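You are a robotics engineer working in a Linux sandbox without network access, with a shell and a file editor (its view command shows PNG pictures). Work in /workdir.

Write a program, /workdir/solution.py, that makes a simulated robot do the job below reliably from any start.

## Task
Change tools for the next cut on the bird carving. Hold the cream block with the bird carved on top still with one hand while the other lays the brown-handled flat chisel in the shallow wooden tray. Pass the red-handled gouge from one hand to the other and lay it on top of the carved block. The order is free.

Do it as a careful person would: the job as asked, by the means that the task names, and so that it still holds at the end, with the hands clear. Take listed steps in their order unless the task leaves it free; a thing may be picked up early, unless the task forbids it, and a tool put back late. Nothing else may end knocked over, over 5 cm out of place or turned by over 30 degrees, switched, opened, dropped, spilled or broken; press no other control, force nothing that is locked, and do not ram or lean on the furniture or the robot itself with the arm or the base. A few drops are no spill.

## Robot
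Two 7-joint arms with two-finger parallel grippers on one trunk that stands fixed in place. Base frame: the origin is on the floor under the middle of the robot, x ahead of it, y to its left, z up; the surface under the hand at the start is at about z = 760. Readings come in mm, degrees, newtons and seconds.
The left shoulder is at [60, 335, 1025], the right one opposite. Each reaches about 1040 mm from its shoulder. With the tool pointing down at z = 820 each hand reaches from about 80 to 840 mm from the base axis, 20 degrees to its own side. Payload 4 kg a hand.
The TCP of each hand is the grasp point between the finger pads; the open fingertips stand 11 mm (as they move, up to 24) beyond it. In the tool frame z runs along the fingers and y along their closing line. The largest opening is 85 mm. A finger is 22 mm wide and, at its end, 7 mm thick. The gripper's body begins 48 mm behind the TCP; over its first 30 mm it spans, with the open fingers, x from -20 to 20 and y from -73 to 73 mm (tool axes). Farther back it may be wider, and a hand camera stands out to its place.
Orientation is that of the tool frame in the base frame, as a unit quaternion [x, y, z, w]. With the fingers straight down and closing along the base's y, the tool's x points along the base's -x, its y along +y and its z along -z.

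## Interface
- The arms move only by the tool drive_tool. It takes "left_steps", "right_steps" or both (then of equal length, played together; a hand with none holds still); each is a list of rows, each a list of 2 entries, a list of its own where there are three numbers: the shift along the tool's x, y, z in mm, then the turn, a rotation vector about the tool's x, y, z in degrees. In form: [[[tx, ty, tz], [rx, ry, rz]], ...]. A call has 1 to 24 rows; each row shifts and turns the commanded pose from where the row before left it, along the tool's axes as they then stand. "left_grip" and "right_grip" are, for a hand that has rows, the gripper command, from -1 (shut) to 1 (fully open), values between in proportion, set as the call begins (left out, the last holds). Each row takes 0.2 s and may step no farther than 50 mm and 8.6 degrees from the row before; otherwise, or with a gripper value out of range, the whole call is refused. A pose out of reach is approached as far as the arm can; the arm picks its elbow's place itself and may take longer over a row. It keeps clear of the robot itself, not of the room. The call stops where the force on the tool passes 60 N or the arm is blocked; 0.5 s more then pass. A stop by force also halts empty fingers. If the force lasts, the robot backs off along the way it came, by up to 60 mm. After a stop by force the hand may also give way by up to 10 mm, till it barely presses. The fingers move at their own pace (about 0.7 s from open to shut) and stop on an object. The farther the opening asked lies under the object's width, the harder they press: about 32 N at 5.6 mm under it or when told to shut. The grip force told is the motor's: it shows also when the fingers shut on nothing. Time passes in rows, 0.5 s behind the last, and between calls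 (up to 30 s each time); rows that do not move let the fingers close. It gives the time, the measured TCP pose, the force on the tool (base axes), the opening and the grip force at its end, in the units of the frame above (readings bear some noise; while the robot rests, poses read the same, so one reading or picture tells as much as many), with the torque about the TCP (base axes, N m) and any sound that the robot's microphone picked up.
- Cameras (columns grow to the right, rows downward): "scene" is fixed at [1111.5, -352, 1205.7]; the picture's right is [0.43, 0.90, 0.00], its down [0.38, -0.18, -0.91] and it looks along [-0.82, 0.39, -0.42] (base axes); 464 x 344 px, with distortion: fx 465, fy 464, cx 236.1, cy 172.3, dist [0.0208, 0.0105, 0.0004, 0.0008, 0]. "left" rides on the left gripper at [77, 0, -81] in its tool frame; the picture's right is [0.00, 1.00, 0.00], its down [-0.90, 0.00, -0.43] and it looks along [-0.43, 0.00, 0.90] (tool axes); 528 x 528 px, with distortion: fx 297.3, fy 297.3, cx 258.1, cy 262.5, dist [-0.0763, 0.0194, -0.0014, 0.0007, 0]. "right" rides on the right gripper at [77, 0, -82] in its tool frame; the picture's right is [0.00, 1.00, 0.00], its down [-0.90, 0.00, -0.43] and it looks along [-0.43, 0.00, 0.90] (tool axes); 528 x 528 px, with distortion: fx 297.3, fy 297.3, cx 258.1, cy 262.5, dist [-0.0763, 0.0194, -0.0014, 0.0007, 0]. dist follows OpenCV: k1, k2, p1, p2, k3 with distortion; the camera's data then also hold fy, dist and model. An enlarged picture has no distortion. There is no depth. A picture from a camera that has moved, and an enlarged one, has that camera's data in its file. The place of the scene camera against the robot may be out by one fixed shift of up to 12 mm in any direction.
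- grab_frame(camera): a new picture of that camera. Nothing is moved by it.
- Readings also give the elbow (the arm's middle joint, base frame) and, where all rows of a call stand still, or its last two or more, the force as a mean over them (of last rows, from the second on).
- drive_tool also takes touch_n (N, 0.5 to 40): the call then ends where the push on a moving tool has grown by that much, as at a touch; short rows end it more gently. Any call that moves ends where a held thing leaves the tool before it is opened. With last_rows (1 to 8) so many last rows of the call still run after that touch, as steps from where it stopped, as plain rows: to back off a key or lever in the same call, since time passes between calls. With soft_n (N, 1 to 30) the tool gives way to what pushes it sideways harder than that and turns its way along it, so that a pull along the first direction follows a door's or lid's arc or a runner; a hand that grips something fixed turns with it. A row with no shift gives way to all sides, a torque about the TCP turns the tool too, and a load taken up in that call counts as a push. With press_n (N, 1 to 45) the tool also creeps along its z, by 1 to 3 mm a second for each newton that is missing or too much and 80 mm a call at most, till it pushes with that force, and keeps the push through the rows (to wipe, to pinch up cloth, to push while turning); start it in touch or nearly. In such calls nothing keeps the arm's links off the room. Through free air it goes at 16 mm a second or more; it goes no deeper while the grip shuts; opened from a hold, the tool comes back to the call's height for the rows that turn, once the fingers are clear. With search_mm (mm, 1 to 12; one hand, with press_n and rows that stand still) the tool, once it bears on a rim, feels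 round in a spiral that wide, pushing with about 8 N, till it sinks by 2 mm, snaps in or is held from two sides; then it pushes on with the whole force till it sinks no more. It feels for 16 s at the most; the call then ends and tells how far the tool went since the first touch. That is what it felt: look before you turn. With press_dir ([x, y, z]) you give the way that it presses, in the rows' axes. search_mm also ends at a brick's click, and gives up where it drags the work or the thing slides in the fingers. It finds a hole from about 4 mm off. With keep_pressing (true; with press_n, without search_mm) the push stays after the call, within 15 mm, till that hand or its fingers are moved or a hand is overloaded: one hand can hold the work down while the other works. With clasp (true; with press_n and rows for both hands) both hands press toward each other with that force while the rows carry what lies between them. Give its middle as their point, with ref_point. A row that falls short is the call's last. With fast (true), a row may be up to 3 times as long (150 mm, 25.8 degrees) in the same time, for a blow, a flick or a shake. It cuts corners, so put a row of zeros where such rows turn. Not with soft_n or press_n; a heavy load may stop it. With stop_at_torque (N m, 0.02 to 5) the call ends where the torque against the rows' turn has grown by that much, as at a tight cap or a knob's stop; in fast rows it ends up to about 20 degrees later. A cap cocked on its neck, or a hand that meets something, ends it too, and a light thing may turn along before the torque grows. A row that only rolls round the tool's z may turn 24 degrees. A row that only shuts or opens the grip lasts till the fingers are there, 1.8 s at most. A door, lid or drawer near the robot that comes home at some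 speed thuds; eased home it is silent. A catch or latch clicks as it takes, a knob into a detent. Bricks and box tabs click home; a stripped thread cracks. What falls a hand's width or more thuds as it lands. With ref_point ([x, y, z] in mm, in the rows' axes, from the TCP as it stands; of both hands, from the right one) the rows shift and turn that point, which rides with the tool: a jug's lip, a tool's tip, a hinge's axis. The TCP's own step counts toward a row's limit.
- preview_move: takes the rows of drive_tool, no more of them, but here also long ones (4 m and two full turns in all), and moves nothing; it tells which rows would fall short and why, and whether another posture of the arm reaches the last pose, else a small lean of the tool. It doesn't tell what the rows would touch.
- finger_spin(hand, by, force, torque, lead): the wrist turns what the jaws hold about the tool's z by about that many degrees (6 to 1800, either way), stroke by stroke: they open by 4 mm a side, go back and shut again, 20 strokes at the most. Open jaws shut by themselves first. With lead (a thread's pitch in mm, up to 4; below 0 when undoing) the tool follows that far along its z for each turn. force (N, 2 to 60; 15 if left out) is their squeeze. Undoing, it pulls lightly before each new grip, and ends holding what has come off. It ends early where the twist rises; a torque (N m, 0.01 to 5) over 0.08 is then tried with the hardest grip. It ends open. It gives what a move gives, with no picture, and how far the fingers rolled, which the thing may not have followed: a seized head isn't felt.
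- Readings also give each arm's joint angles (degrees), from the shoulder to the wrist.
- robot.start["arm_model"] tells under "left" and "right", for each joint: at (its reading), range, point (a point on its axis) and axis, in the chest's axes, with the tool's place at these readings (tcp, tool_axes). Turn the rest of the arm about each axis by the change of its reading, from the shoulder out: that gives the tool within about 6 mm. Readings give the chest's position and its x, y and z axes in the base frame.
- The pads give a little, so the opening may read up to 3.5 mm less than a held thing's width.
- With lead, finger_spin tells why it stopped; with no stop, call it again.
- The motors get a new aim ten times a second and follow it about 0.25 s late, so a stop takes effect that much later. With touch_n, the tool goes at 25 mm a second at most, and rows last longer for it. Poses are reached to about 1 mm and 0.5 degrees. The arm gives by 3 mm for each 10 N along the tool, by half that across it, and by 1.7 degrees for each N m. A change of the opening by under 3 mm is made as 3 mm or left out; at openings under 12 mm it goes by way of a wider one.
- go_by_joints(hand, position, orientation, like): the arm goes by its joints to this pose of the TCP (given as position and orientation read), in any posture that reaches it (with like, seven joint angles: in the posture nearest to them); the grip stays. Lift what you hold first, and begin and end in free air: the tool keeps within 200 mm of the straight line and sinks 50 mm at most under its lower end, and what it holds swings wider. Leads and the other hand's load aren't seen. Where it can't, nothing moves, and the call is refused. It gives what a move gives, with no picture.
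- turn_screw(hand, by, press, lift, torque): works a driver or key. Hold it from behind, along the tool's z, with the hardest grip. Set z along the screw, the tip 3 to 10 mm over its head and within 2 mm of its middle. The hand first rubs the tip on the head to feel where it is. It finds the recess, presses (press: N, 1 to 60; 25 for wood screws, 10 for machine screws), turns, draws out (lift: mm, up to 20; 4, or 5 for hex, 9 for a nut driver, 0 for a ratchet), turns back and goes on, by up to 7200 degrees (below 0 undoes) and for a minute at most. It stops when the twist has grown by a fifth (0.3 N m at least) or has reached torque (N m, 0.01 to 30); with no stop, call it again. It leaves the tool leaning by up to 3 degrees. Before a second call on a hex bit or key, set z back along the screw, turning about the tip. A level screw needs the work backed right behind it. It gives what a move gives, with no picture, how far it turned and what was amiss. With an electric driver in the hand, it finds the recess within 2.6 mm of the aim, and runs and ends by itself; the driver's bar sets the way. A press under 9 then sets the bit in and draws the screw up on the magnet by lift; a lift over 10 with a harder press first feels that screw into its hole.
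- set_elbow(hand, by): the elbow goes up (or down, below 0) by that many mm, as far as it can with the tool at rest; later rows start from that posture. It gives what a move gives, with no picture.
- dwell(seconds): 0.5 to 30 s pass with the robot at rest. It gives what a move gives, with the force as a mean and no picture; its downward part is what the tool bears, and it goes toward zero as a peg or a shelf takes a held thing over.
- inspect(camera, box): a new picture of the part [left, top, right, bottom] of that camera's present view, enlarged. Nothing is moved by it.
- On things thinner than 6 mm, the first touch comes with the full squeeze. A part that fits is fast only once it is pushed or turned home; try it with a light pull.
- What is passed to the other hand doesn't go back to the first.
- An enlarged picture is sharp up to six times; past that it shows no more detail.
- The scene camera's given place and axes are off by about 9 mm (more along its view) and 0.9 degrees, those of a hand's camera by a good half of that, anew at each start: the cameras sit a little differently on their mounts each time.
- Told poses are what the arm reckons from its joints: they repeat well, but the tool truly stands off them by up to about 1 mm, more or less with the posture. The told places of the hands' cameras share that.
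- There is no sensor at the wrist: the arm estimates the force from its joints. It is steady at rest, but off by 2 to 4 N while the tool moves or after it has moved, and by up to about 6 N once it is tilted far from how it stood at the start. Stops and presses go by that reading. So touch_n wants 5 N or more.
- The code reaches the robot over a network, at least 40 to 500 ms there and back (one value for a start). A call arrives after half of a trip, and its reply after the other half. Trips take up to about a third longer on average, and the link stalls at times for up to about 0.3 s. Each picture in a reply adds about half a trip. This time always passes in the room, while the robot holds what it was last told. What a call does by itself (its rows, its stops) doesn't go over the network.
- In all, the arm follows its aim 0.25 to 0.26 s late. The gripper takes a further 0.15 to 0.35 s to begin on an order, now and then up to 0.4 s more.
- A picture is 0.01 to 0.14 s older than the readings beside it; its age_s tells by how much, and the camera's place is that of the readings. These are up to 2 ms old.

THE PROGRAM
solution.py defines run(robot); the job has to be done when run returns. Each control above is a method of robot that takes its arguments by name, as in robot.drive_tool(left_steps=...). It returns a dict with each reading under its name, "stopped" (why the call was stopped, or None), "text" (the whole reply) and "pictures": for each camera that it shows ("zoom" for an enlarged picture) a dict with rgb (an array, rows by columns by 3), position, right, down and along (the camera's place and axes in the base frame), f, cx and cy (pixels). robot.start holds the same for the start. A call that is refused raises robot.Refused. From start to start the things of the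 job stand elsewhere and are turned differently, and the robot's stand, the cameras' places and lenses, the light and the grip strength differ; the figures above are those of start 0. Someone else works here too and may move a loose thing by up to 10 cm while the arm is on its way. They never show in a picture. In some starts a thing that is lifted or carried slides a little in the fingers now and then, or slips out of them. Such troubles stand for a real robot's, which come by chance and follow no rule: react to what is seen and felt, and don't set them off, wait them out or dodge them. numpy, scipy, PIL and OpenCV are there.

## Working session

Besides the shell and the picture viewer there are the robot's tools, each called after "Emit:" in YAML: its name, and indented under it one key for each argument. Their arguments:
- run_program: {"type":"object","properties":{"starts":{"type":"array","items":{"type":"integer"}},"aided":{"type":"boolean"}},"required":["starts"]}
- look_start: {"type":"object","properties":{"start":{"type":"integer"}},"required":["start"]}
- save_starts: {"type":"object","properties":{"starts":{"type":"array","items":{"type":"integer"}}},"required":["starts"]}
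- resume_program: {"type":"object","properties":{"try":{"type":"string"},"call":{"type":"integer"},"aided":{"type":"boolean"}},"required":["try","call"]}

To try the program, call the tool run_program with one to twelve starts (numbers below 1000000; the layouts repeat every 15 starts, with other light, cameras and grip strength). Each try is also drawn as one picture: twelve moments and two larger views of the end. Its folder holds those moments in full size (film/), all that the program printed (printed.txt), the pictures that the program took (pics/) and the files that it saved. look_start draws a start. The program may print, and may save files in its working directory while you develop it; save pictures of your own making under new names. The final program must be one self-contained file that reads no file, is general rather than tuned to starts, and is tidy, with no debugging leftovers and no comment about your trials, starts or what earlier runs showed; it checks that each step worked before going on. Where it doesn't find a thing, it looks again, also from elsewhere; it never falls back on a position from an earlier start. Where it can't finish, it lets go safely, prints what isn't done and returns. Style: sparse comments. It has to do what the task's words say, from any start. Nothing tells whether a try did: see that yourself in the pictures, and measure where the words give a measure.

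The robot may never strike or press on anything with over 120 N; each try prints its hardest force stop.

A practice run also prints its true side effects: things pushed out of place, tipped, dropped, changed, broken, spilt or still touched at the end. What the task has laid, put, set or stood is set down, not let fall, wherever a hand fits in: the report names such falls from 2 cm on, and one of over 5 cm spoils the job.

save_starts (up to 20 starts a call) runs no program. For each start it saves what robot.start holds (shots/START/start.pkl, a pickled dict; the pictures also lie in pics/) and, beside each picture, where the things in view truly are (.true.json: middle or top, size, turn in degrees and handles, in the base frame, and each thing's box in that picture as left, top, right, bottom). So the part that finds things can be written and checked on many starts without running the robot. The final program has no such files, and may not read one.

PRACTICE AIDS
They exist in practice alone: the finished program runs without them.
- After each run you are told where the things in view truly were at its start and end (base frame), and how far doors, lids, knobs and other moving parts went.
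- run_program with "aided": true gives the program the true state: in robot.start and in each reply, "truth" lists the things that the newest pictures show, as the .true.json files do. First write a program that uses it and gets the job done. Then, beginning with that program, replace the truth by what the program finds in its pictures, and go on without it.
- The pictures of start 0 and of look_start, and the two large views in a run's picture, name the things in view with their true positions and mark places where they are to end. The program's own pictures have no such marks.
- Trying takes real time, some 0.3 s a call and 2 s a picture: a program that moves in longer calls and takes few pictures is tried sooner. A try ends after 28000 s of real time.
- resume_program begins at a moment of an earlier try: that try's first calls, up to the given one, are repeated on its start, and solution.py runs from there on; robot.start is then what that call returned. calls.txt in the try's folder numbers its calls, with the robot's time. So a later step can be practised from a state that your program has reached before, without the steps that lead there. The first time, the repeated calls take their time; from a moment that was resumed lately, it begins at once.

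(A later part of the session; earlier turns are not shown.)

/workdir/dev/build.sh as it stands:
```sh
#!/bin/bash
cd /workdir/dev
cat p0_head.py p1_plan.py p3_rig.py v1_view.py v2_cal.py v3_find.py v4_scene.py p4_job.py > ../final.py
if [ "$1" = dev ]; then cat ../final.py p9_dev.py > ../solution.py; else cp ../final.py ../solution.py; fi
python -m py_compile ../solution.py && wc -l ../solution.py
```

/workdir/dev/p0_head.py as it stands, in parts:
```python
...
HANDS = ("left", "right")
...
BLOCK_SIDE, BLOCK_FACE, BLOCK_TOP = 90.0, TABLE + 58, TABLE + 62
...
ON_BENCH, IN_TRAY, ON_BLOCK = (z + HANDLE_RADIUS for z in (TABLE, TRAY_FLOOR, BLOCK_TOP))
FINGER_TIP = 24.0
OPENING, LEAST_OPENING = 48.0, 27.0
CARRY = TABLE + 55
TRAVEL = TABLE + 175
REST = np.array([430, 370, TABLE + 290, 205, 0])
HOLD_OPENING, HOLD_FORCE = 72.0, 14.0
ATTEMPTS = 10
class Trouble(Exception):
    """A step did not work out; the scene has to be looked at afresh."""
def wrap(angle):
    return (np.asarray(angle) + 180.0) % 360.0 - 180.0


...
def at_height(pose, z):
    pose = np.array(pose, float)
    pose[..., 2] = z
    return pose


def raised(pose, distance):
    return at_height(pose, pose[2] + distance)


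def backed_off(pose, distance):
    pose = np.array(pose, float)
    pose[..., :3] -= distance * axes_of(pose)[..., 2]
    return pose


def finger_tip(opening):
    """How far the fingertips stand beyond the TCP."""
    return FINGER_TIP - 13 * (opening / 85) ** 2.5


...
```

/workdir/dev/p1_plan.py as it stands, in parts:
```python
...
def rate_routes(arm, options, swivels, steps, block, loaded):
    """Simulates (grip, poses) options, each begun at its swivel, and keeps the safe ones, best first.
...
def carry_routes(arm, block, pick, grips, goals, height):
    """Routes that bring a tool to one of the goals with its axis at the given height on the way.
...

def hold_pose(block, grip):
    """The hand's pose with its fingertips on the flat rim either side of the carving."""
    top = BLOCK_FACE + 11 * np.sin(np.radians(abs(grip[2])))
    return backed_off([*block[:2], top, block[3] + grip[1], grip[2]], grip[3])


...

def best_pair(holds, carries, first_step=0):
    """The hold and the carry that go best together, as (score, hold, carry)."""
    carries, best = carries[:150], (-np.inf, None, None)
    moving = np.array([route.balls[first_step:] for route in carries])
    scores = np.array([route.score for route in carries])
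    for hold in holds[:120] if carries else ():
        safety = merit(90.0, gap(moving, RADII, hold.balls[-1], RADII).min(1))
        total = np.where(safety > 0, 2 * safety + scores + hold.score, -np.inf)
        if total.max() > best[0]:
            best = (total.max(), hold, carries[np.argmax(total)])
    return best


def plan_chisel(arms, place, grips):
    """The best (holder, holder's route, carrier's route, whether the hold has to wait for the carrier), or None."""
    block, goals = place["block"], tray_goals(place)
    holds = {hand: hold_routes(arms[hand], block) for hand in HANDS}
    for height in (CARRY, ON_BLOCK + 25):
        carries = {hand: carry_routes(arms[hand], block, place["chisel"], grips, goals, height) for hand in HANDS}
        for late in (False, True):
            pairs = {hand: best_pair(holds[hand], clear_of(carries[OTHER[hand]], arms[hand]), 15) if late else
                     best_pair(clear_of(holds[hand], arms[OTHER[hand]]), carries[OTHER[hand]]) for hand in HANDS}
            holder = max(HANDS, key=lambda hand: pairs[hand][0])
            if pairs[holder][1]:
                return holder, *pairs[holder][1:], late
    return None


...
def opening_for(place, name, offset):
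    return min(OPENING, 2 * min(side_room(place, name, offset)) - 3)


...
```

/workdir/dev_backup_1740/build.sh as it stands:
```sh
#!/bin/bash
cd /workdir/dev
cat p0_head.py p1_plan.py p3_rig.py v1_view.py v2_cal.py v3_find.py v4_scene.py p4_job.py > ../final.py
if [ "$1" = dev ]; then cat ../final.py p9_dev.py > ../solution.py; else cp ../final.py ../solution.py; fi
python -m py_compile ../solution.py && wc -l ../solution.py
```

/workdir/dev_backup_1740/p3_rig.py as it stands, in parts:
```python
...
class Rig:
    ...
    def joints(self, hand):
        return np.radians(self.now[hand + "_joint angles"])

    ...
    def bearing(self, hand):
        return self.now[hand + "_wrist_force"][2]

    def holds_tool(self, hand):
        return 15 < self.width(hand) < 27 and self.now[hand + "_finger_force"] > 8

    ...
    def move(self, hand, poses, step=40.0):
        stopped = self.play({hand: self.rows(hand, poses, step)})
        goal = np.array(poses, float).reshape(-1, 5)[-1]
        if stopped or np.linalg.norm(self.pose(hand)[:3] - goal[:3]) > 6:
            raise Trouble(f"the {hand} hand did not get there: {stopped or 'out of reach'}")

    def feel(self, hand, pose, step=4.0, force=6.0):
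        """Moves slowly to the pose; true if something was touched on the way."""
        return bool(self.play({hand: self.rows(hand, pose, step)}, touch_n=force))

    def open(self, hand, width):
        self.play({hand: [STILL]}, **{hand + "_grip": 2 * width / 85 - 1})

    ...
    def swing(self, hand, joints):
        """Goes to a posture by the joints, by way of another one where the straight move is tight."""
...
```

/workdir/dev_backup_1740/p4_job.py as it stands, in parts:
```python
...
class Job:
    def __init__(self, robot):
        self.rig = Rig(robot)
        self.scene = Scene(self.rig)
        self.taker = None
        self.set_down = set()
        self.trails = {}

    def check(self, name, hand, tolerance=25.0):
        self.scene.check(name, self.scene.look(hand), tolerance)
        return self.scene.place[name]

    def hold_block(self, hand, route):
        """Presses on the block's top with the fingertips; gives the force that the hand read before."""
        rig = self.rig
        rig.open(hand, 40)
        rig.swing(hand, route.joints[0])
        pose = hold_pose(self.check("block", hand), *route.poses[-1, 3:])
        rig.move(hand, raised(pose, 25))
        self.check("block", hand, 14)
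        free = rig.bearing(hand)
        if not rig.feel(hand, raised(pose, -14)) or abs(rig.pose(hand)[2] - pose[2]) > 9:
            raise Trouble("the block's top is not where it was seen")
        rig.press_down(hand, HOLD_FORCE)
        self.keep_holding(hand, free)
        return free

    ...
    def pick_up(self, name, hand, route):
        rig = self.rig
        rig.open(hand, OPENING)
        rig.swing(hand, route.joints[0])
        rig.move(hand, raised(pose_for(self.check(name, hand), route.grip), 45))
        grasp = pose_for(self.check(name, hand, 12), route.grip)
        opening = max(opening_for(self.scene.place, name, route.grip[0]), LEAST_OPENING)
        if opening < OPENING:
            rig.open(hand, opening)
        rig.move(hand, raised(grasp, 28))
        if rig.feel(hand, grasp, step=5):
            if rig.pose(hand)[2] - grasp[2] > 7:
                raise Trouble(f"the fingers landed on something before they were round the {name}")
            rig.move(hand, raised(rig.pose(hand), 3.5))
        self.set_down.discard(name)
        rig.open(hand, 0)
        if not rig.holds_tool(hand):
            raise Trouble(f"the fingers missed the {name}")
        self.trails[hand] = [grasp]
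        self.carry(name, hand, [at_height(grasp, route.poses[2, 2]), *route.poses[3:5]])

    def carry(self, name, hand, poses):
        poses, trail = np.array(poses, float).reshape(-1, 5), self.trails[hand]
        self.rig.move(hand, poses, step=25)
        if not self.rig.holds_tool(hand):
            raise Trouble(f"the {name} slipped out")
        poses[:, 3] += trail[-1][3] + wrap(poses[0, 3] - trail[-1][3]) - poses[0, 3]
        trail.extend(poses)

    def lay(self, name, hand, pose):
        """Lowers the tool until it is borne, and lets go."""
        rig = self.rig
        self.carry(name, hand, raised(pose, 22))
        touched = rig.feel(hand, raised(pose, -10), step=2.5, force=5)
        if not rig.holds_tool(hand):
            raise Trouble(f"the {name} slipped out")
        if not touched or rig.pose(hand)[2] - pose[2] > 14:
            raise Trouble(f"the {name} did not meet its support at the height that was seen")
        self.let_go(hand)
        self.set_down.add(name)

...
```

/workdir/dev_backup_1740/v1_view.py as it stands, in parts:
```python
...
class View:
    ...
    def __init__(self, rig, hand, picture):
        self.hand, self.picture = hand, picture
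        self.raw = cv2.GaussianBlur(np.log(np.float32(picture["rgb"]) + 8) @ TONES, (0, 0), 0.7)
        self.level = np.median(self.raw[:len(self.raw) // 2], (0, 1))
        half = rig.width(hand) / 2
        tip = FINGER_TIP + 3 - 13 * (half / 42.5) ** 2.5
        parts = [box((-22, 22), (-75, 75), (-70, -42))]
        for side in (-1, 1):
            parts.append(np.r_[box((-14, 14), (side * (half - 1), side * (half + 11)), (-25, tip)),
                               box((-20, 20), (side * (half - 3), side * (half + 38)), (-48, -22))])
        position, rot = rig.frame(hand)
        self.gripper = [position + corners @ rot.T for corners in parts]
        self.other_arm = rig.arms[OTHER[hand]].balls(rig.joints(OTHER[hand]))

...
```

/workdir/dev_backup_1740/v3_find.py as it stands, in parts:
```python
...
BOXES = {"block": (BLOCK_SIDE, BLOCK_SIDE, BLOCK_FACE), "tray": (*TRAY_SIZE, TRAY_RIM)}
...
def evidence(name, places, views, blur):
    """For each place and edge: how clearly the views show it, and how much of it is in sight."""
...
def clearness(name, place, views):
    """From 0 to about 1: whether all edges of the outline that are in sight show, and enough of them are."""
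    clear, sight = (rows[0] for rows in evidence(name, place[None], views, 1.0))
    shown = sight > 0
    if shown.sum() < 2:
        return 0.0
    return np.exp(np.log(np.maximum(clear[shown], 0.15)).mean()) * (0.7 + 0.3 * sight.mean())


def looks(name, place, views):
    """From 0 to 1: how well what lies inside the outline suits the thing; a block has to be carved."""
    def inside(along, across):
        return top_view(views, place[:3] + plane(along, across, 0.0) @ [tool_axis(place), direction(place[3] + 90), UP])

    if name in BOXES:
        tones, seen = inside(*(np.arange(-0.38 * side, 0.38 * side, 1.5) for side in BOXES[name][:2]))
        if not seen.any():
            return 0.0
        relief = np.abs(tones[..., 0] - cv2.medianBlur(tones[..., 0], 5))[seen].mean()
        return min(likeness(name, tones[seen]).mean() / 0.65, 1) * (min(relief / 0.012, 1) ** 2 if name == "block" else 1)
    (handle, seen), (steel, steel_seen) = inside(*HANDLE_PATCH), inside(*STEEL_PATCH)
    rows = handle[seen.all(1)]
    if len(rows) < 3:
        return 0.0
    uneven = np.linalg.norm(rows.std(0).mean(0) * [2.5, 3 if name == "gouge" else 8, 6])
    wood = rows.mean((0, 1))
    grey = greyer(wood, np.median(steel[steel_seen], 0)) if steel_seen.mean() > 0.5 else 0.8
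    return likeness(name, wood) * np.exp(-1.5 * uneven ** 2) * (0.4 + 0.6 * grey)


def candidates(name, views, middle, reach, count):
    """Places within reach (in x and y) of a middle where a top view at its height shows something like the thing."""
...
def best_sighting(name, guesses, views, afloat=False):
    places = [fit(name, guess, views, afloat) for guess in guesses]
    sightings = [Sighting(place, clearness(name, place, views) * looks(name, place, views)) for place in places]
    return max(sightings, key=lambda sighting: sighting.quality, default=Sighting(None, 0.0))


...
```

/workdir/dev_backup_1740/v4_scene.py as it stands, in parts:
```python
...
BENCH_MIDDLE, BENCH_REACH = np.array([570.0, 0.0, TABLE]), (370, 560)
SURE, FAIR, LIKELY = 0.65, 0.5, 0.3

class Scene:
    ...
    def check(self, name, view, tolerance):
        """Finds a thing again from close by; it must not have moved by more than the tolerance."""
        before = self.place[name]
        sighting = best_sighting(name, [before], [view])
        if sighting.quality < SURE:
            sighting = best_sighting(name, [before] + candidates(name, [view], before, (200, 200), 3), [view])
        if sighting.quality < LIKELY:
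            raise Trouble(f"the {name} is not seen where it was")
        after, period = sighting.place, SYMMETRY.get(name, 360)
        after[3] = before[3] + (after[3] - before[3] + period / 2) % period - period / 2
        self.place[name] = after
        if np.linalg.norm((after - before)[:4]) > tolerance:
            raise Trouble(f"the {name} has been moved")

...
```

```bash
cd /workdir && python - <<'EOF'
def sub(p, old, new):
    s = open(p).read(); assert s.count(old) == 1, (p, old, s.count(old)); open(p, 'w').write(s.replace(old, new))
def between(p, a, b, new):
    s = open(p).read(); i = s.index(a); j = s.index(b, i); open(p, 'w').write(s[:i] + new + s[j:])

sub('dev/p0_head.py', 'HOLD_OPENING, HOLD_FORCE = 72.0, 14.0', 'RIM_OPENING, HOLD_FORCE = 72.0, 14.0')
between('dev/p1_plan.py', 'def hold_pose', 'def best_pair', '''def hold_opening(side):
    """Square to the block the fingertips stand on its flat rim; from any other side, together on the carving."""
    return RIM_OPENING if side % 90 == 0 else 12.0


def hold_pose(block, grip):
    _, side, lean, depth = grip
    top = BLOCK_FACE if hold_opening(side) == RIM_OPENING else BLOCK_TOP
    return backed_off([*block[:2], top + 11 * np.sin(np.radians(abs(lean))), block[3] + side, lean], depth)


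def hold_routes(arm, block, sides):
    """Routes from above down onto the block."""
    options, swivels = [], []
    for side, lean, swivel in itertools.product(sides, (12, 0, -12, -25, -38), range(-20, -111, -15)):
        grip = np.array([0, side, lean, finger_tip(hold_opening(side))])
        pose = hold_pose(block, grip)
        options.append((grip, [at_height(pose, TRAVEL + 20), pose]))
        swivels.append(swivel)
    return rate_routes(arm, options, swivels, (2,), block, slice(0, 0))


''')
sub('dev/p1_plan.py', 'for hold in holds[:120] if carries else ():', 'for hold in holds if carries else ():')
between('dev/p1_plan.py', '    holds = {hand: hold_routes', '            pairs = {', '''    levels = [{hand: carry_routes(arms[hand], block, place["chisel"], grips, goals, height) for hand in HANDS}
              for height in (CARRY, ON_BLOCK + 25)]
    for sides in (range(0, 360, 90), range(10, 360, 30)):
        holds = {hand: hold_routes(arms[hand], block, sides) for hand in HANDS}
        for carries, late in itertools.product(levels, (False, True)):
''')
sub('dev/v1_view.py', 'tip = FINGER_TIP + 3 - 13 * (half / 42.5) ** 2.5', 'tip = finger_tip(2 * half) + 3')
sub('dev/v3_find.py', '''        if not seen.any():
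            return 0.0
        relief''', '''        if seen.mean() < 0.03:
            return 0.6
        relief''')
sub('dev/v3_find.py', 'evidence(name, place[None], views, 1.0))', 'evidence(name, place[None], views, 1.6 if name in BOXES else 1.0))')
sub('dev/v4_scene.py', '''            sighting = best_sighting(name, [before] + candidates(name, [view], before, (200, 200), 3), [view])
''', '''            elsewhere = best_sighting(name, candidates(name, [view], before, (200, 200), 3), [view])
            sighting = elsewhere if elsewhere.quality > sighting.quality + 0.1 else sighting
''')
sub('dev/v4_scene.py', 'SURE, FAIR, LIKELY = 0.65, 0.5, 0.3', 'SURE, FAIR, LIKELY = 0.65, 0.5, 0.27')
p = 'dev/p4_job.py'
sub(p, '''        rig.open(hand, 40)
        rig.swing(hand, route.joints[0])
        pose = hold_pose(self.check("block", hand), *route.poses[-1, 3:])
        rig.move(hand, raised(pose, 25))
        self.check("block", hand, 14)
        free = rig.bearing(hand)
        if not rig.feel(hand, raised(pose, -14)) or abs(rig.pose(hand)[2] - pose[2]) > 9:
''', '''        rig.open(hand, hold_opening(route.grip[1]))
        rig.swing(hand, route.joints[0])
        rig.move(hand, raised(hold_pose(self.check("block", hand), route.grip), 30))
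        pose = hold_pose(self.check("block", hand, 14), route.grip)
        rig.move(hand, raised(pose, 18))
        free = rig.bearing(hand)
        if not rig.feel(hand, raised(pose, -14)) or abs(rig.pose(hand)[2] - pose[2]) > 9:
''')
sub(p, 'route.grip), 45))', 'route.grip), 65))')
sub(p, '''        opening = max(opening_for(self.scene.place, name, route.grip[0]), LEAST_OPENING)
''', '''        opening = np.clip(opening_for(self.scene.place, name, route.grip[0]), LEAST_OPENING, self.openings[0])
''')
sub(p, '''> 7:
                raise''', '''> 7:
                self.openings.reverse()
                raise''')
sub(p, '''        self.trails = {}
''', '''        self.trails = {}
        self.openings = [OPENING, LEAST_OPENING + 2]
''')
between(p, '    def carry(self', '    def lay(self', '''    def carry(self, name, hand, poses):
        """Moves a held tool leg by leg, and keeps the trail for the way back."""
        poses, trail = np.array(poses, float).reshape(-1, 5), self.trails[hand]
        poses[:, 3] += trail[-1][3] + wrap(poses[0, 3] - trail[-1][3]) - poses[0, 3]
        for pose in poses:
            self.rig.move(hand, [trail[-1], pose], step=25)
            if not self.rig.holds_tool(hand):
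                raise Trouble(f"the {name} slipped out")
            trail.append(pose)

''')
EOF
python dev/t_plan3.py 2 13 && python dev/t_plan2.py 0 3 9 13 && cat dev/t13.py
```

```text
13 ['29', '29', '29', '29', '29', '29', '21', '49', '65', '21']
0 10
0 [ 655. -143. -179.] 0.6s holder right hold [ 655. -146.  835.  -89.   12.] 1.04 grip [-12. 180.  12.  17.] 0.81 late False lift 832 gap 70
3 [597. 204. -93.] 1.7s holder left hold [597. 213. 837. -93. -38.] 0.84 grip [-12. 180.   0.  15.] 0.87 late False lift 830 gap 42
9 [ 768.  -53. -121.] 0.6s holder right hold [763. -61. 837.  59. -38.] 0.84 grip [-12. 180.  24.  19.] 0.38 late False lift 832 gap 65
13 [ 743. -242.  174.] 0.6s holder right hold [ 734. -241.  837.  354.  -38.] 0.84 grip [-12. 180.  24.  19.] 0.72 late False lift 832 gap 30
# collect true and false tool candidates of the surveys
exec(open('/workdir/dev/data.py').read())
out = {}
for r in sys.argv[2:]:
    r = r if '/' in r else OLD[int(r)]
    rig, shots = load(r)
    views = [view_of(rig, x) for x in shots[:rig.n]]
    T = {}
    for x in shots[:rig.n]: T.update(truth_of(x))
    for name in ('chisel', 'gouge'):
        areas = [(at_height(BENCH_MIDDLE, ON_BENCH), BENCH_REACH, 14), (at_height(T['tray'], IN_TRAY + 4), (170, 170), 4), (at_height(T['block'], ON_BLOCK), (170, 170), 4)]
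        out[r, name] = (T[name], [fit(name, g, views, True) for a in areas for g in candidates(name, views, *a)])
pickle.dump(out, open(sys.argv[1], 'wb'))
```

```bash
cd /workdir && python - <<'EOF'
def sub(p, old, new):
    s = open(p).read(); assert s.count(old) == 1, (p, old, s.count(old)); open(p, 'w').write(s.replace(old, new))
sub('dev/p4_job.py', 'self.trails[hand] = [grasp]', 'self.trails[hand] = [at_height(grasp, rig.pose(hand)[2])]')
EOF
dev/build.sh dev
```

```text
1405 ../solution.py
```

Emit:
run_program:
  starts: [18,21,23,25,27,43,39]
  aided: true

```text
start 18: the program ran to its end; ended at 618 s after 286 calls; force stops 0; side effects: chip was pushed out of place; picture: runs/011_start18/film.png
truly, at the start (base frame, mm): carved bird block middle [597.0, 204.0, 791.0], turned -93.0 degrees; flat chisel middle [559.0, 71.0, 771.0], turned -25.0 degrees; tool tray top [330.0, 8.0, 765.0], turned 130.0 degrees; narrow gouge middle [413.0, 203.0, 771.0], turned -150.0 degrees; wide gouge middle [365.0, 37.0, 776.0], turned 132.0 degrees; tool tray middle [330.0, 8.0, 771.0], turned 130.0 degrees; sanding block middle [565.0, 385.0, 775.0], turned -10.0 degrees; control key middle [765.0, 362.0, 776.0], slid to -0.0 (shut 0.0, open 3.0); function key middle [777.0, 342.0, 776.0], slid to -0.0 (shut 0.0, open 3.0); rubber carving mat middle [580.0, -285.0, 761.0], turned -87.0 degrees
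truly, at the end (base frame, mm): carved bird block middle [564.0, 254.0, 791.0], turned -52.0 degrees; flat chisel middle [316.0, -4.0, 776.0], turned -50.0 degrees; narrow gouge middle [565.0, 256.0, 832.0], turned -97.0 degrees; sanding block middle [565.0, 385.0, 775.0], turned -10.0 degrees; art brush middle [525.0, -500.0, 765.0], turned -87.0 degrees; rubber carving mat middle [580.0, -285.0, 761.0], turned -87.0 degrees; amplifier power switch middle [679.0, -439.0, 823.0], turned to -22.0 degrees (shut -22.0, open 22.0); source knob middle [682.0, -489.0, 822.0], turned to 0.0 degrees (shut 0.0, open 70.0); volume knob middle [685.0, -545.0, 822.0], turned to 0.0 degrees (shut 0.0, open 270.0); amplifier middle [700.0, -500.0, 787.0], turned -90.0 degrees; speaker plug middle [727.0, -553.0, 826.0], turned -90.0 degrees; eraser middle [730.0, -330.0, 766.0], turned -70.0 degrees; wide gouge middle [365.0, 37.0, 776.0], turned 132.0 degrees
truly, parts that move: control key slides from 0 (shut) to 3 (open) mm: -0 at the start, -0 to -0 on the way, -0 at the end; function key slides from 0 (shut) to 3 (open) mm: -0 at the start, -0 to -0 on the way, -0 at the end; shift key slides from 0 (shut) to 3 (open) mm: -0 at the start, -0 to -0 on the way, -0 at the end; amplifier power switch turns from -22 (shut) to 22 (open) degrees: -22 at the start, -22 to -22 on the way, -22 at the end; source knob turns from 0 (shut) to 70 (open) degrees: 0 at the start, 0 to 0 on the way, 0 at the end; volume knob turns from 0 (shut) to 270 (open) degrees: 0 at the start, 0 to 0 on the way, 0 at the end; alt key slides from 0 (shut) to 3 (open) mm: -0 at the start, -0 to -0 on the way, -0 at the end; space bar slides from 0 (shut) to 3 (open) mm: -0 at the start, -0 to -0 on the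 way, -0 at the end
With the chisel: the right hand did not get there: stopped in row 3 (right hand): the held thing left the tool; the commanded pose is now the measured one.
With the chisel: the right hand did not get there: stopped in row 6 (left hand): the held thing left the tool; the commanded pose is now the measured one.
With the chisel: the right hand did not get there: stopped in row 7 (right hand): the held thing left the tool; the commanded pose is now the measured one.
With the chisel: the right arm was stopped: stopped (left hand): the held thing left the tool; the commanded pose is now the measured one.

start 21: the program ran to its end; ended at 247 s after 117 calls; force stops 0; side effects: none; picture: runs/011_start21/film.png
truly, at the start (base frame, mm): carved bird block middle [549.0, -243.0, 791.0], turned -63.0 degrees; flat chisel middle [559.0, -29.0, 771.0], turned -25.0 degrees; tool tray top [381.0, -150.0, 765.0], turned -100.0 degrees; narrow gouge middle [336.0, 201.0, 771.0], turned 30.0 degrees; rubber carving mat middle [580.0, -385.0, 761.0], turned -87.0 degrees; tool tray middle [381.0, -150.0, 771.0], turned -100.0 degrees; wide gouge middle [336.0, -142.0, 776.0], turned -98.0 degrees; sanding block middle [565.0, 285.0, 775.0], turned -10.0 degrees; wood chip middle [640.0, -30.0, 761.0], turned -90.0 degrees; amplifier power switch middle [679.0, -539.0, 823.0], turned to -22.0 degrees (shut -22.0, open 22.0); eraser middle [730.0, -430.0, 766.0], turned -70.0 degrees
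truly, at the end (base frame, mm): carved bird block middle [549.0, -243.0, 791.0], turned -63.0 degrees; flat chisel middle [399.0, -153.0, 776.0], turned -100.0 degrees; tool tray top [381.0, -150.0, 765.0], turned -100.0 degrees; narrow gouge middle [550.0, -242.0, 832.0], turned -63.0 degrees; sanding block middle [565.0, 285.0, 775.0], turned -10.0 degrees; rubber carving mat middle [580.0, -385.0, 761.0], turned -87.0 degrees; tool tray middle [381.0, -150.0, 771.0], turned -100.0 degrees; wide gouge middle [336.0, -142.0, 776.0], turned -98.0 degrees; amplifier power switch middle [679.0, -539.0, 823.0], turned to -22.0 degrees (shut -22.0, open 22.0); art brush middle [525.0, -600.0, 765.0], turned -87.0 degrees; source knob middle [682.0, -589.0, 822.0], turned to 0.0 degrees (shut 0.0, open 70.0); eraser middle [730.0, -430.0, 766.0], turned -70.0 degrees; plain basswood block middle [760.0, 475.0, 791.0], turned -82.0 degrees; leather strop middle [590.0, 644.0, 767.0], turned 6.0 degrees; amplifier middle [700.0, -600.0, 787.0], turned -90.0 degrees; control key middle [765.0, 262.0, 776.0], slid to -0.0 (shut 0.0, open 3.0)
truly, parts that move: amplifier power switch turns from -22 (shut) to 22 (open) degrees: -22 at the start, -22 to -22 on the way, -22 at the end; source knob turns from 0 (shut) to 70 (open) degrees: 0 at the start, 0 to 0 on the way, 0 at the end; volume knob turns from 0 (shut) to 270 (open) degrees: 0 at the start, 0 to 0 on the way, 0 at the end; control key slides from 0 (shut) to 3 (open) mm: -0 at the start, -0 to -0 on the way, -0 at the end; function key slides from 0 (shut) to 3 (open) mm: -0 at the start, -0 to -0 on the way, -0 at the end; alt key slides from 0 (shut) to 3 (open) mm: -0 at the start, -0 to -0 on the way, -0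 at the end; shift key slides from 0 (shut) to 3 (open) mm: -0 at the start, -0 to -0 on the way, -0 at the end; letter z key slides from 0 (shut) to 3 (open) mm: -0 at the start, -0 to -0 on the way, -0 at the end

start 23: the program ran to its end; ended at 1249 s after 844 calls; force stops 0; side effects: chip on the floor; chip was pushed out of place; block was pushed out of place; block was dropped, not set down; flat chisel was let fall 4 cm into its place; picture: runs/011_start23/film.png
truly, at the start (base frame, mm): carved bird block middle [736.0, -199.0, 791.0], turned 98.0 degrees; flat chisel middle [609.0, 21.0, 771.0], turned -25.0 degrees; tool tray top [402.0, -141.0, 765.0], turned -170.0 degrees; narrow gouge middle [447.0, 80.0, 771.0], turned -179.0 degrees; tool tray middle [402.0, -141.0, 771.0], turned -170.0 degrees; rubber carving mat middle [630.0, -335.0, 761.0], turned -87.0 degrees; wide gouge middle [394.0, -97.0, 776.0], turned -168.0 degrees; amplifier power switch middle [729.0, -489.0, 823.0], turned to -22.0 degrees (shut -22.0, open 22.0); art brush middle [575.0, -550.0, 765.0], turned -87.0 degrees; wood chip middle [690.0, 20.0, 761.0], turned -90.0 degrees; eraser middle [780.0, -380.0, 766.0], turned -70.0 degrees; source knob middle [732.0, -539.0, 822.0], turned to 0.0 degrees (shut 0.0, open 70.0); sanding block middle [615.0, 335.0, 775.0], turned -10.0 degrees; pencil middle [836.0, -271.0, 764.0], turned -87.0 degrees; amplifier middle [750.0, -550.0, 787.0], turned -90.0 degrees
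truly, at the end (base frame, mm): carved bird block middle [424.0, -641.0, 791.0], turned -86.0 degrees; flat chisel middle [608.0, 39.0, 771.0], turned -33.0 degrees; tool tray top [402.0, -141.0, 765.0], turned -170.0 degrees; narrow gouge middle [447.0, 80.0, 771.0], turned -179.0 degrees; sanding block middle [615.0, 335.0, 775.0], turned -10.0 degrees; rubber carving mat middle [630.0, -335.0, 761.0], turned -87.0 degrees; tool tray middle [402.0, -141.0, 771.0], turned -170.0 degrees; art brush middle [575.0, -550.0, 765.0], turned -87.0 degrees; wide gouge middle [394.0, -97.0, 776.0], turned -168.0 degrees; amplifier power switch middle [729.0, -489.0, 823.0], turned to -22.0 degrees (shut -22.0, open 22.0); source knob middle [732.0, -539.0, 822.0], turned to 0.0 degrees (shut 0.0, open 70.0); volume knob middle [735.0, -595.0, 822.0], turned to 0.0 degrees (shut 0.0, open 270.0)
truly, parts that move: amplifier power switch turns from -22 (shut) to 22 (open) degrees: -22 at the start, -22 to -22 on the way, -22 at the end; source knob turns from 0 (shut) to 70 (open) degrees: 0 at the start, 0 to 0 on the way, 0 at the end; volume knob turns from 0 (shut) to 270 (open) degrees: 0 at the start, 0 to 0 on the way, 0 at the end; control key slides from 0 (shut) to 3 (open) mm: -0 at the start, -0 to -0 on the way, -0 at the end; function key slides from 0 (shut) to 3 (open) mm: -0 at the start, -0 to -0 on the way, -0 at the end; alt key slides from 0 (shut) to 3 (open) mm: -0 at the start, -0 to -0 on the way, -0 at the end; shift key slides from 0 (shut) to 3 (open) mm: -0 at the start, -0 to -0 on the way, -0 at the end; letter z key slides from 0 (shut) to 3 (open) mm: -0 at the start, -0 to -0 on the way, -0 at the end
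With the chisel: the left hand did not get there: stopped in row 3 (left hand): the held thing left the tool; the commanded pose is now the measured one.
With the chisel: not found: block.
With the chisel: not found: block.
With the chisel: not found: block.
With the chisel: not found: block.
With the chisel: not found: block.
With the chisel: not found: block.
With the chisel: not found: block.
With the chisel: not found: block.
With the chisel: not found: block.
With the chisel: not found: block.
With the gouge: not found: block.
With the gouge: not found: block.
With the gouge: not found: block.
With the gouge: not found: block.
With the gouge: not found: block.
With the gouge: not found: block.
With the gouge: not found: block.
With the gouge: not found: block.
With the gouge: not found: block.
With the gouge: not found: block.
With the gouge: not found: block.
Not done: the chisel has not been laid in the tray.
Not done: the gouge has not been passed and laid on the block.

start 25: the program ran to its end; ended at 245 s after 116 calls; force stops 0; side effects: none; picture: runs/011_start25/film.png
truly, at the start (base frame, mm): carved bird block middle [641.0, -226.0, 791.0], turned -180.0 degrees; flat chisel middle [559.0, -29.0, 771.0], turned -25.0 degrees; tool tray top [317.0, -8.0, 765.0], turned -170.0 degrees; narrow gouge middle [289.0, 189.0, 771.0], turned -170.0 degrees; wide gouge middle [309.0, 36.0, 776.0], turned -168.0 degrees; tool tray middle [317.0, -8.0, 771.0], turned -170.0 degrees; sanding block middle [565.0, 285.0, 775.0], turned -10.0 degrees; rubber carving mat middle [580.0, -385.0, 761.0], turned -87.0 degrees
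truly, at the end (base frame, mm): carved bird block middle [641.0, -226.0, 791.0], turned -180.0 degrees; flat chisel middle [320.0, -26.0, 776.0], turned 10.0 degrees; narrow gouge middle [639.0, -227.0, 832.0], turned -89.0 degrees; sanding block middle [565.0, 285.0, 775.0], turned -10.0 degrees; rubber carving mat middle [580.0, -385.0, 761.0], turned -87.0 degrees; amplifier power switch middle [679.0, -539.0, 823.0], turned to -22.0 degrees (shut -22.0, open 22.0); art brush middle [525.0, -600.0, 765.0], turned -87.0 degrees; source knob middle [682.0, -589.0, 822.0], turned to 0.0 degrees (shut 0.0, open 70.0); eraser middle [730.0, -430.0, 766.0], turned -70.0 degrees; plain basswood block middle [760.0, 475.0, 791.0], turned -82.0 degrees; leather strop middle [590.0, 644.0, 767.0], turned 6.0 degrees; volume knob middle [685.0, -645.0, 822.0], turned to 0.0 degrees (shut 0.0, open 270.0); amplifier middle [700.0, -600.0, 787.0], turned -90.0 degrees; control key middle [765.0, 262.0, 776.0], slid to -0.0 (shut 0.0, open 3.0)
truly, parts that move: amplifier power switch turns from -22 (shut) to 22 (open) degrees: -22 at the start, -22 to -22 on the way, -22 at the end; source knob turns from 0 (shut) to 70 (open) degrees: 0 at the start, 0 to 0 on the way, 0 at the end; volume knob turns from 0 (shut) to 270 (open) degrees: 0 at the start, 0 to 0 on the way, 0 at the end; control key slides from 0 (shut) to 3 (open) mm: -0 at the start, -0 to -0 on the way, -0 at the end; function key slides from 0 (shut) to 3 (open) mm: -0 at the start, -0 to -0 on the way, -0 at the end; alt key slides from 0 (shut) to 3 (open) mm: -0 at the start, -0 to -0 on the way, -0 at the end; shift key slides from 0 (shut) to 3 (open) mm: -0 at the start, -0 to -0 on the way, -0 at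 the end; letter z key slides from 0 (shut) to 3 (open) mm: -0 at the start, -0 to -0 on the way, -0 at the end

start 27: the program ran to its end; ended at 442 s after 203 calls; force stops 0; side effects: none; picture: runs/011_start27/film.png
truly, at the start (base frame, mm): carved bird block middle [654.0, -205.0, 791.0], turned -162.0 degrees; flat chisel middle [609.0, -29.0, 771.0], turned -25.0 degrees; tool tray top [397.0, -279.0, 765.0], turned 13.0 degrees; narrow gouge middle [508.0, -121.0, 771.0], turned 8.0 degrees; wide gouge middle [407.0, -323.0, 776.0], turned 15.0 degrees; tool tray middle [397.0, -279.0, 771.0], turned 13.0 degrees; rubber carving mat middle [630.0, -385.0, 761.0], turned -87.0 degrees; wood chip middle [690.0, -30.0, 761.0], turned -90.0 degrees; wood chip middle [680.0, -74.0, 761.0], turned -91.0 degrees; wood chip middle [697.0, -57.0, 761.0], turned -90.0 degrees; amplifier power switch middle [729.0, -539.0, 823.0], turned to -22.0 degrees (shut -22.0, open 22.0); art brush middle [575.0, -600.0, 765.0], turned -87.0 degrees; sanding block middle [615.0, 285.0, 775.0], turned -10.0 degrees; eraser middle [780.0, -430.0, 766.0], turned -70.0 degrees; amplifier middle [750.0, -600.0, 787.0], turned -90.0 degrees
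truly, at the end (base frame, mm): carved bird block middle [647.0, -206.0, 791.0], turned -163.0 degrees; flat chisel middle [393.0, -261.0, 776.0], turned 11.0 degrees; tool tray top [397.0, -279.0, 765.0], turned 13.0 degrees; narrow gouge middle [649.0, -208.0, 832.0], turned -27.0 degrees; wide gouge middle [407.0, -323.0, 776.0], turned 15.0 degrees; tool tray middle [397.0, -279.0, 771.0], turned 13.0 degrees; sanding block middle [615.0, 285.0, 775.0], turned -10.0 degrees; rubber carving mat middle [630.0, -385.0, 761.0], turned -87.0 degrees; art brush middle [575.0, -600.0, 765.0], turned -87.0 degrees; amplifier power switch middle [729.0, -539.0, 823.0], turned to -22.0 degrees (shut -22.0, open 22.0); source knob middle [732.0, -589.0, 822.0], turned to 0.0 degrees (shut 0.0, open 70.0)
truly, parts that move: amplifier power switch turns from -22 (shut) to 22 (open) degrees: -22 at the start, -22 to -22 on the way, -22 at the end; control key slides from 0 (shut) to 3 (open) mm: -0 at the start, -0 to -0 on the way, -0 at the end; function key slides from 0 (shut) to 3 (open) mm: -0 at the start, -0 to -0 on the way, -0 at the end; alt key slides from 0 (shut) to 3 (open) mm: -0 at the start, -0 to -0 on the way, -0 at the end; shift key slides from 0 (shut) to 3 (open) mm: -0 at the start, -0 to -0 on the way, -0 at the end; letter z key slides from 0 (shut) to 3 (open) mm: -0 at the start, -0 to -0 on the way, -0 at the end; caps lock key slides from 0 (shut) to 3 (open) mm: -0 at the start, -0 to -0 on the way, -0 at the end; letter x key slides from 0 (shut) to 3 (open) mm: -0 at the start, -0 to -0 on the way, -0 at the end
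With the gouge: the fingers missed the gouge.
With the gouge: the block is not seen where it was.

start 43: the program ran to its end; ended at 269 s after 116 calls; force stops 0; side effects: none; picture: runs/011_start43/film.png
truly, at the start (base frame, mm): carved bird block middle [743.0, -242.0, 791.0], turned 174.0 degrees; flat chisel middle [609.0, -29.0, 771.0], turned -25.0 degrees; tool tray top [357.0, -374.0, 765.0], turned 111.0 degrees; narrow gouge middle [375.0, 44.0, 771.0], turned -118.0 degrees; rubber carving mat middle [630.0, -385.0, 761.0], turned -87.0 degrees; wide gouge middle [399.0, -358.0, 776.0], turned 113.0 degrees; tool tray middle [357.0, -374.0, 771.0], turned 111.0 degrees; source knob middle [732.0, -589.0, 822.0], turned to 0.0 degrees (shut 0.0, open 70.0); eraser middle [780.0, -430.0, 766.0], turned -70.0 degrees; art brush middle [575.0, -600.0, 765.0], turned -87.0 degrees; amplifier middle [750.0, -600.0, 787.0], turned -90.0 degrees; volume knob middle [735.0, -645.0, 822.0], turned to 0.0 degrees (shut 0.0, open 270.0); pencil middle [836.0, -321.0, 764.0], turned -87.0 degrees; speaker plug middle [777.0, -653.0, 826.0], turned -90.0 degrees; pencil middle [865.0, -320.0, 764.0], turned -92.0 degrees; sanding block middle [615.0, 285.0, 775.0], turned -10.0 degrees
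truly, at the end (base frame, mm): carved bird block middle [743.0, -242.0, 791.0], turned 174.0 degrees; flat chisel middle [342.0, -382.0, 776.0], turned -69.0 degrees; tool tray top [357.0, -374.0, 765.0], turned 111.0 degrees; narrow gouge middle [744.0, -242.0, 832.0], turned -7.0 degrees; wide gouge middle [399.0, -358.0, 776.0], turned 113.0 degrees; tool tray middle [357.0, -374.0, 771.0], turned 111.0 degrees; sanding block middle [615.0, 285.0, 775.0], turned -10.0 degrees; rubber carving mat middle [630.0, -385.0, 761.0], turned -87.0 degrees; art brush middle [575.0, -600.0, 765.0], turned -87.0 degrees; amplifier power switch middle [729.0, -539.0, 823.0], turned to -22.0 degrees (shut -22.0, open 22.0); source knob middle [732.0, -589.0, 822.0], turned to 0.0 degrees (shut 0.0, open 70.0)
truly, parts that move: source knob turns from 0 (shut) to 70 (open) degrees: 0 at the start, 0 to 0 on the way, 0 at the end; volume knob turns from 0 (shut) to 270 (open) degrees: 0 at the start, 0 to 0 on the way, 0 at the end; control key slides from 0 (shut) to 3 (open) mm: -0 at the start, -0 to -0 on the way, -0 at the end; function key slides from 0 (shut) to 3 (open) mm: -0 at the start, -0 to -0 on the way, -0 at the end; alt key slides from 0 (shut) to 3 (open) mm: -0 at the start, -0 to -0 on the way, -0 at the end; shift key slides from 0 (shut) to 3 (open) mm: -0 at the start, -0 to -0 on the way, -0 at the end; letter z key slides from 0 (shut) to 3 (open) mm: -0 at the start, -0 to -0 on the way, -0 at the end; caps lock key slides from 0 (shut) to 3 (open) mm: -0 at the start, -0 to -0 on the way, -0 at the end

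start 39: the program ran to its end; ended at 233 s after 116 calls; force stops 0; side effects: none; picture: runs/011_start39/film.png
truly, at the start (base frame, mm): carved bird block middle [768.0, -53.0, 791.0], turned -121.0 degrees; flat chisel middle [609.0, 71.0, 771.0], turned -25.0 degrees; tool tray top [407.0, -305.0, 765.0], turned 103.0 degrees; narrow gouge middle [360.0, 236.0, 771.0], turned 52.0 degrees; wide gouge middle [451.0, -295.0, 776.0], turned 105.0 degrees; tool tray middle [407.0, -305.0, 771.0], turned 103.0 degrees; rubber carving mat middle [630.0, -285.0, 761.0], turned -87.0 degrees; sanding block middle [615.0, 385.0, 775.0], turned -10.0 degrees; art brush middle [575.0, -500.0, 765.0], turned -87.0 degrees; eraser middle [780.0, -330.0, 766.0], turned -70.0 degrees; source knob middle [732.0, -489.0, 822.0], turned to 0.0 degrees (shut 0.0, open 70.0); control key middle [815.0, 362.0, 776.0], slid to -0.0 (shut 0.0, open 3.0); function key middle [827.0, 342.0, 776.0], slid to -0.0 (shut 0.0, open 3.0); alt key middle [840.0, 322.0, 776.0], slid to -0.0 (shut 0.0, open 3.0)
truly, at the end (base frame, mm): carved bird block middle [768.0, -53.0, 791.0], turned -121.0 degrees; flat chisel middle [390.0, -309.0, 776.0], turned -78.0 degrees; tool tray top [407.0, -305.0, 765.0], turned 103.0 degrees; narrow gouge middle [768.0, -54.0, 832.0], turned 15.0 degrees; wide gouge middle [451.0, -295.0, 776.0], turned 105.0 degrees; tool tray middle [407.0, -305.0, 771.0], turned 103.0 degrees; sanding block middle [615.0, 385.0, 775.0], turned -10.0 degrees; art brush middle [575.0, -500.0, 765.0], turned -87.0 degrees; rubber carving mat middle [630.0, -285.0, 761.0], turned -87.0 degrees; amplifier power switch middle [729.0,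 -439.0, 823.0], turned to -22.0 degrees (shut -22.0, open 22.0); source knob middle [732.0, -489.0, 822.0], turned to 0.0 degrees (shut 0.0, open 70.0); volume knob middle [735.0, -545.0, 822.0], turned to 0.0 degrees (shut 0.0, open 270.0); amplifier middle [750.0, -500.0, 787.0], turned -90.0 degrees; speaker plug middle [777.0, -553.0, 826.0], turned -90.0 degrees
truly, parts that move: source knob turns from 0 (shut) to 70 (open) degrees: 0 at the start, 0 to 0 on the way, 0 at the end; control key slides from 0 (shut) to 3 (open) mm: -0 at the start, -0 to -0 on the way, -0 at the end; function key slides from 0 (shut) to 3 (open) mm: -0 at the start, -0 to -0 on the way, -0 at the end; alt key slides from 0 (shut) to 3 (open) mm: -0 at the start, -0 to -0 on the way, -0 at the end; volume knob turns from 0 (shut) to 270 (open) degrees: 0 at the start, 0 to 0 on the way, 0 at the end; shift key slides from 0 (shut) to 3 (open) mm: -0 at the start, -0 to -0 on the way, -0 at the end; letter z key slides from 0 (shut) to 3 (open) mm: -0 at the start, -0 to -0 on the way, -0 at the end; amplifier power switch turns from -22 (shut) to 22 (open) degrees: -22 at the start, -22 to -22 on the way, -22 at the end
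```

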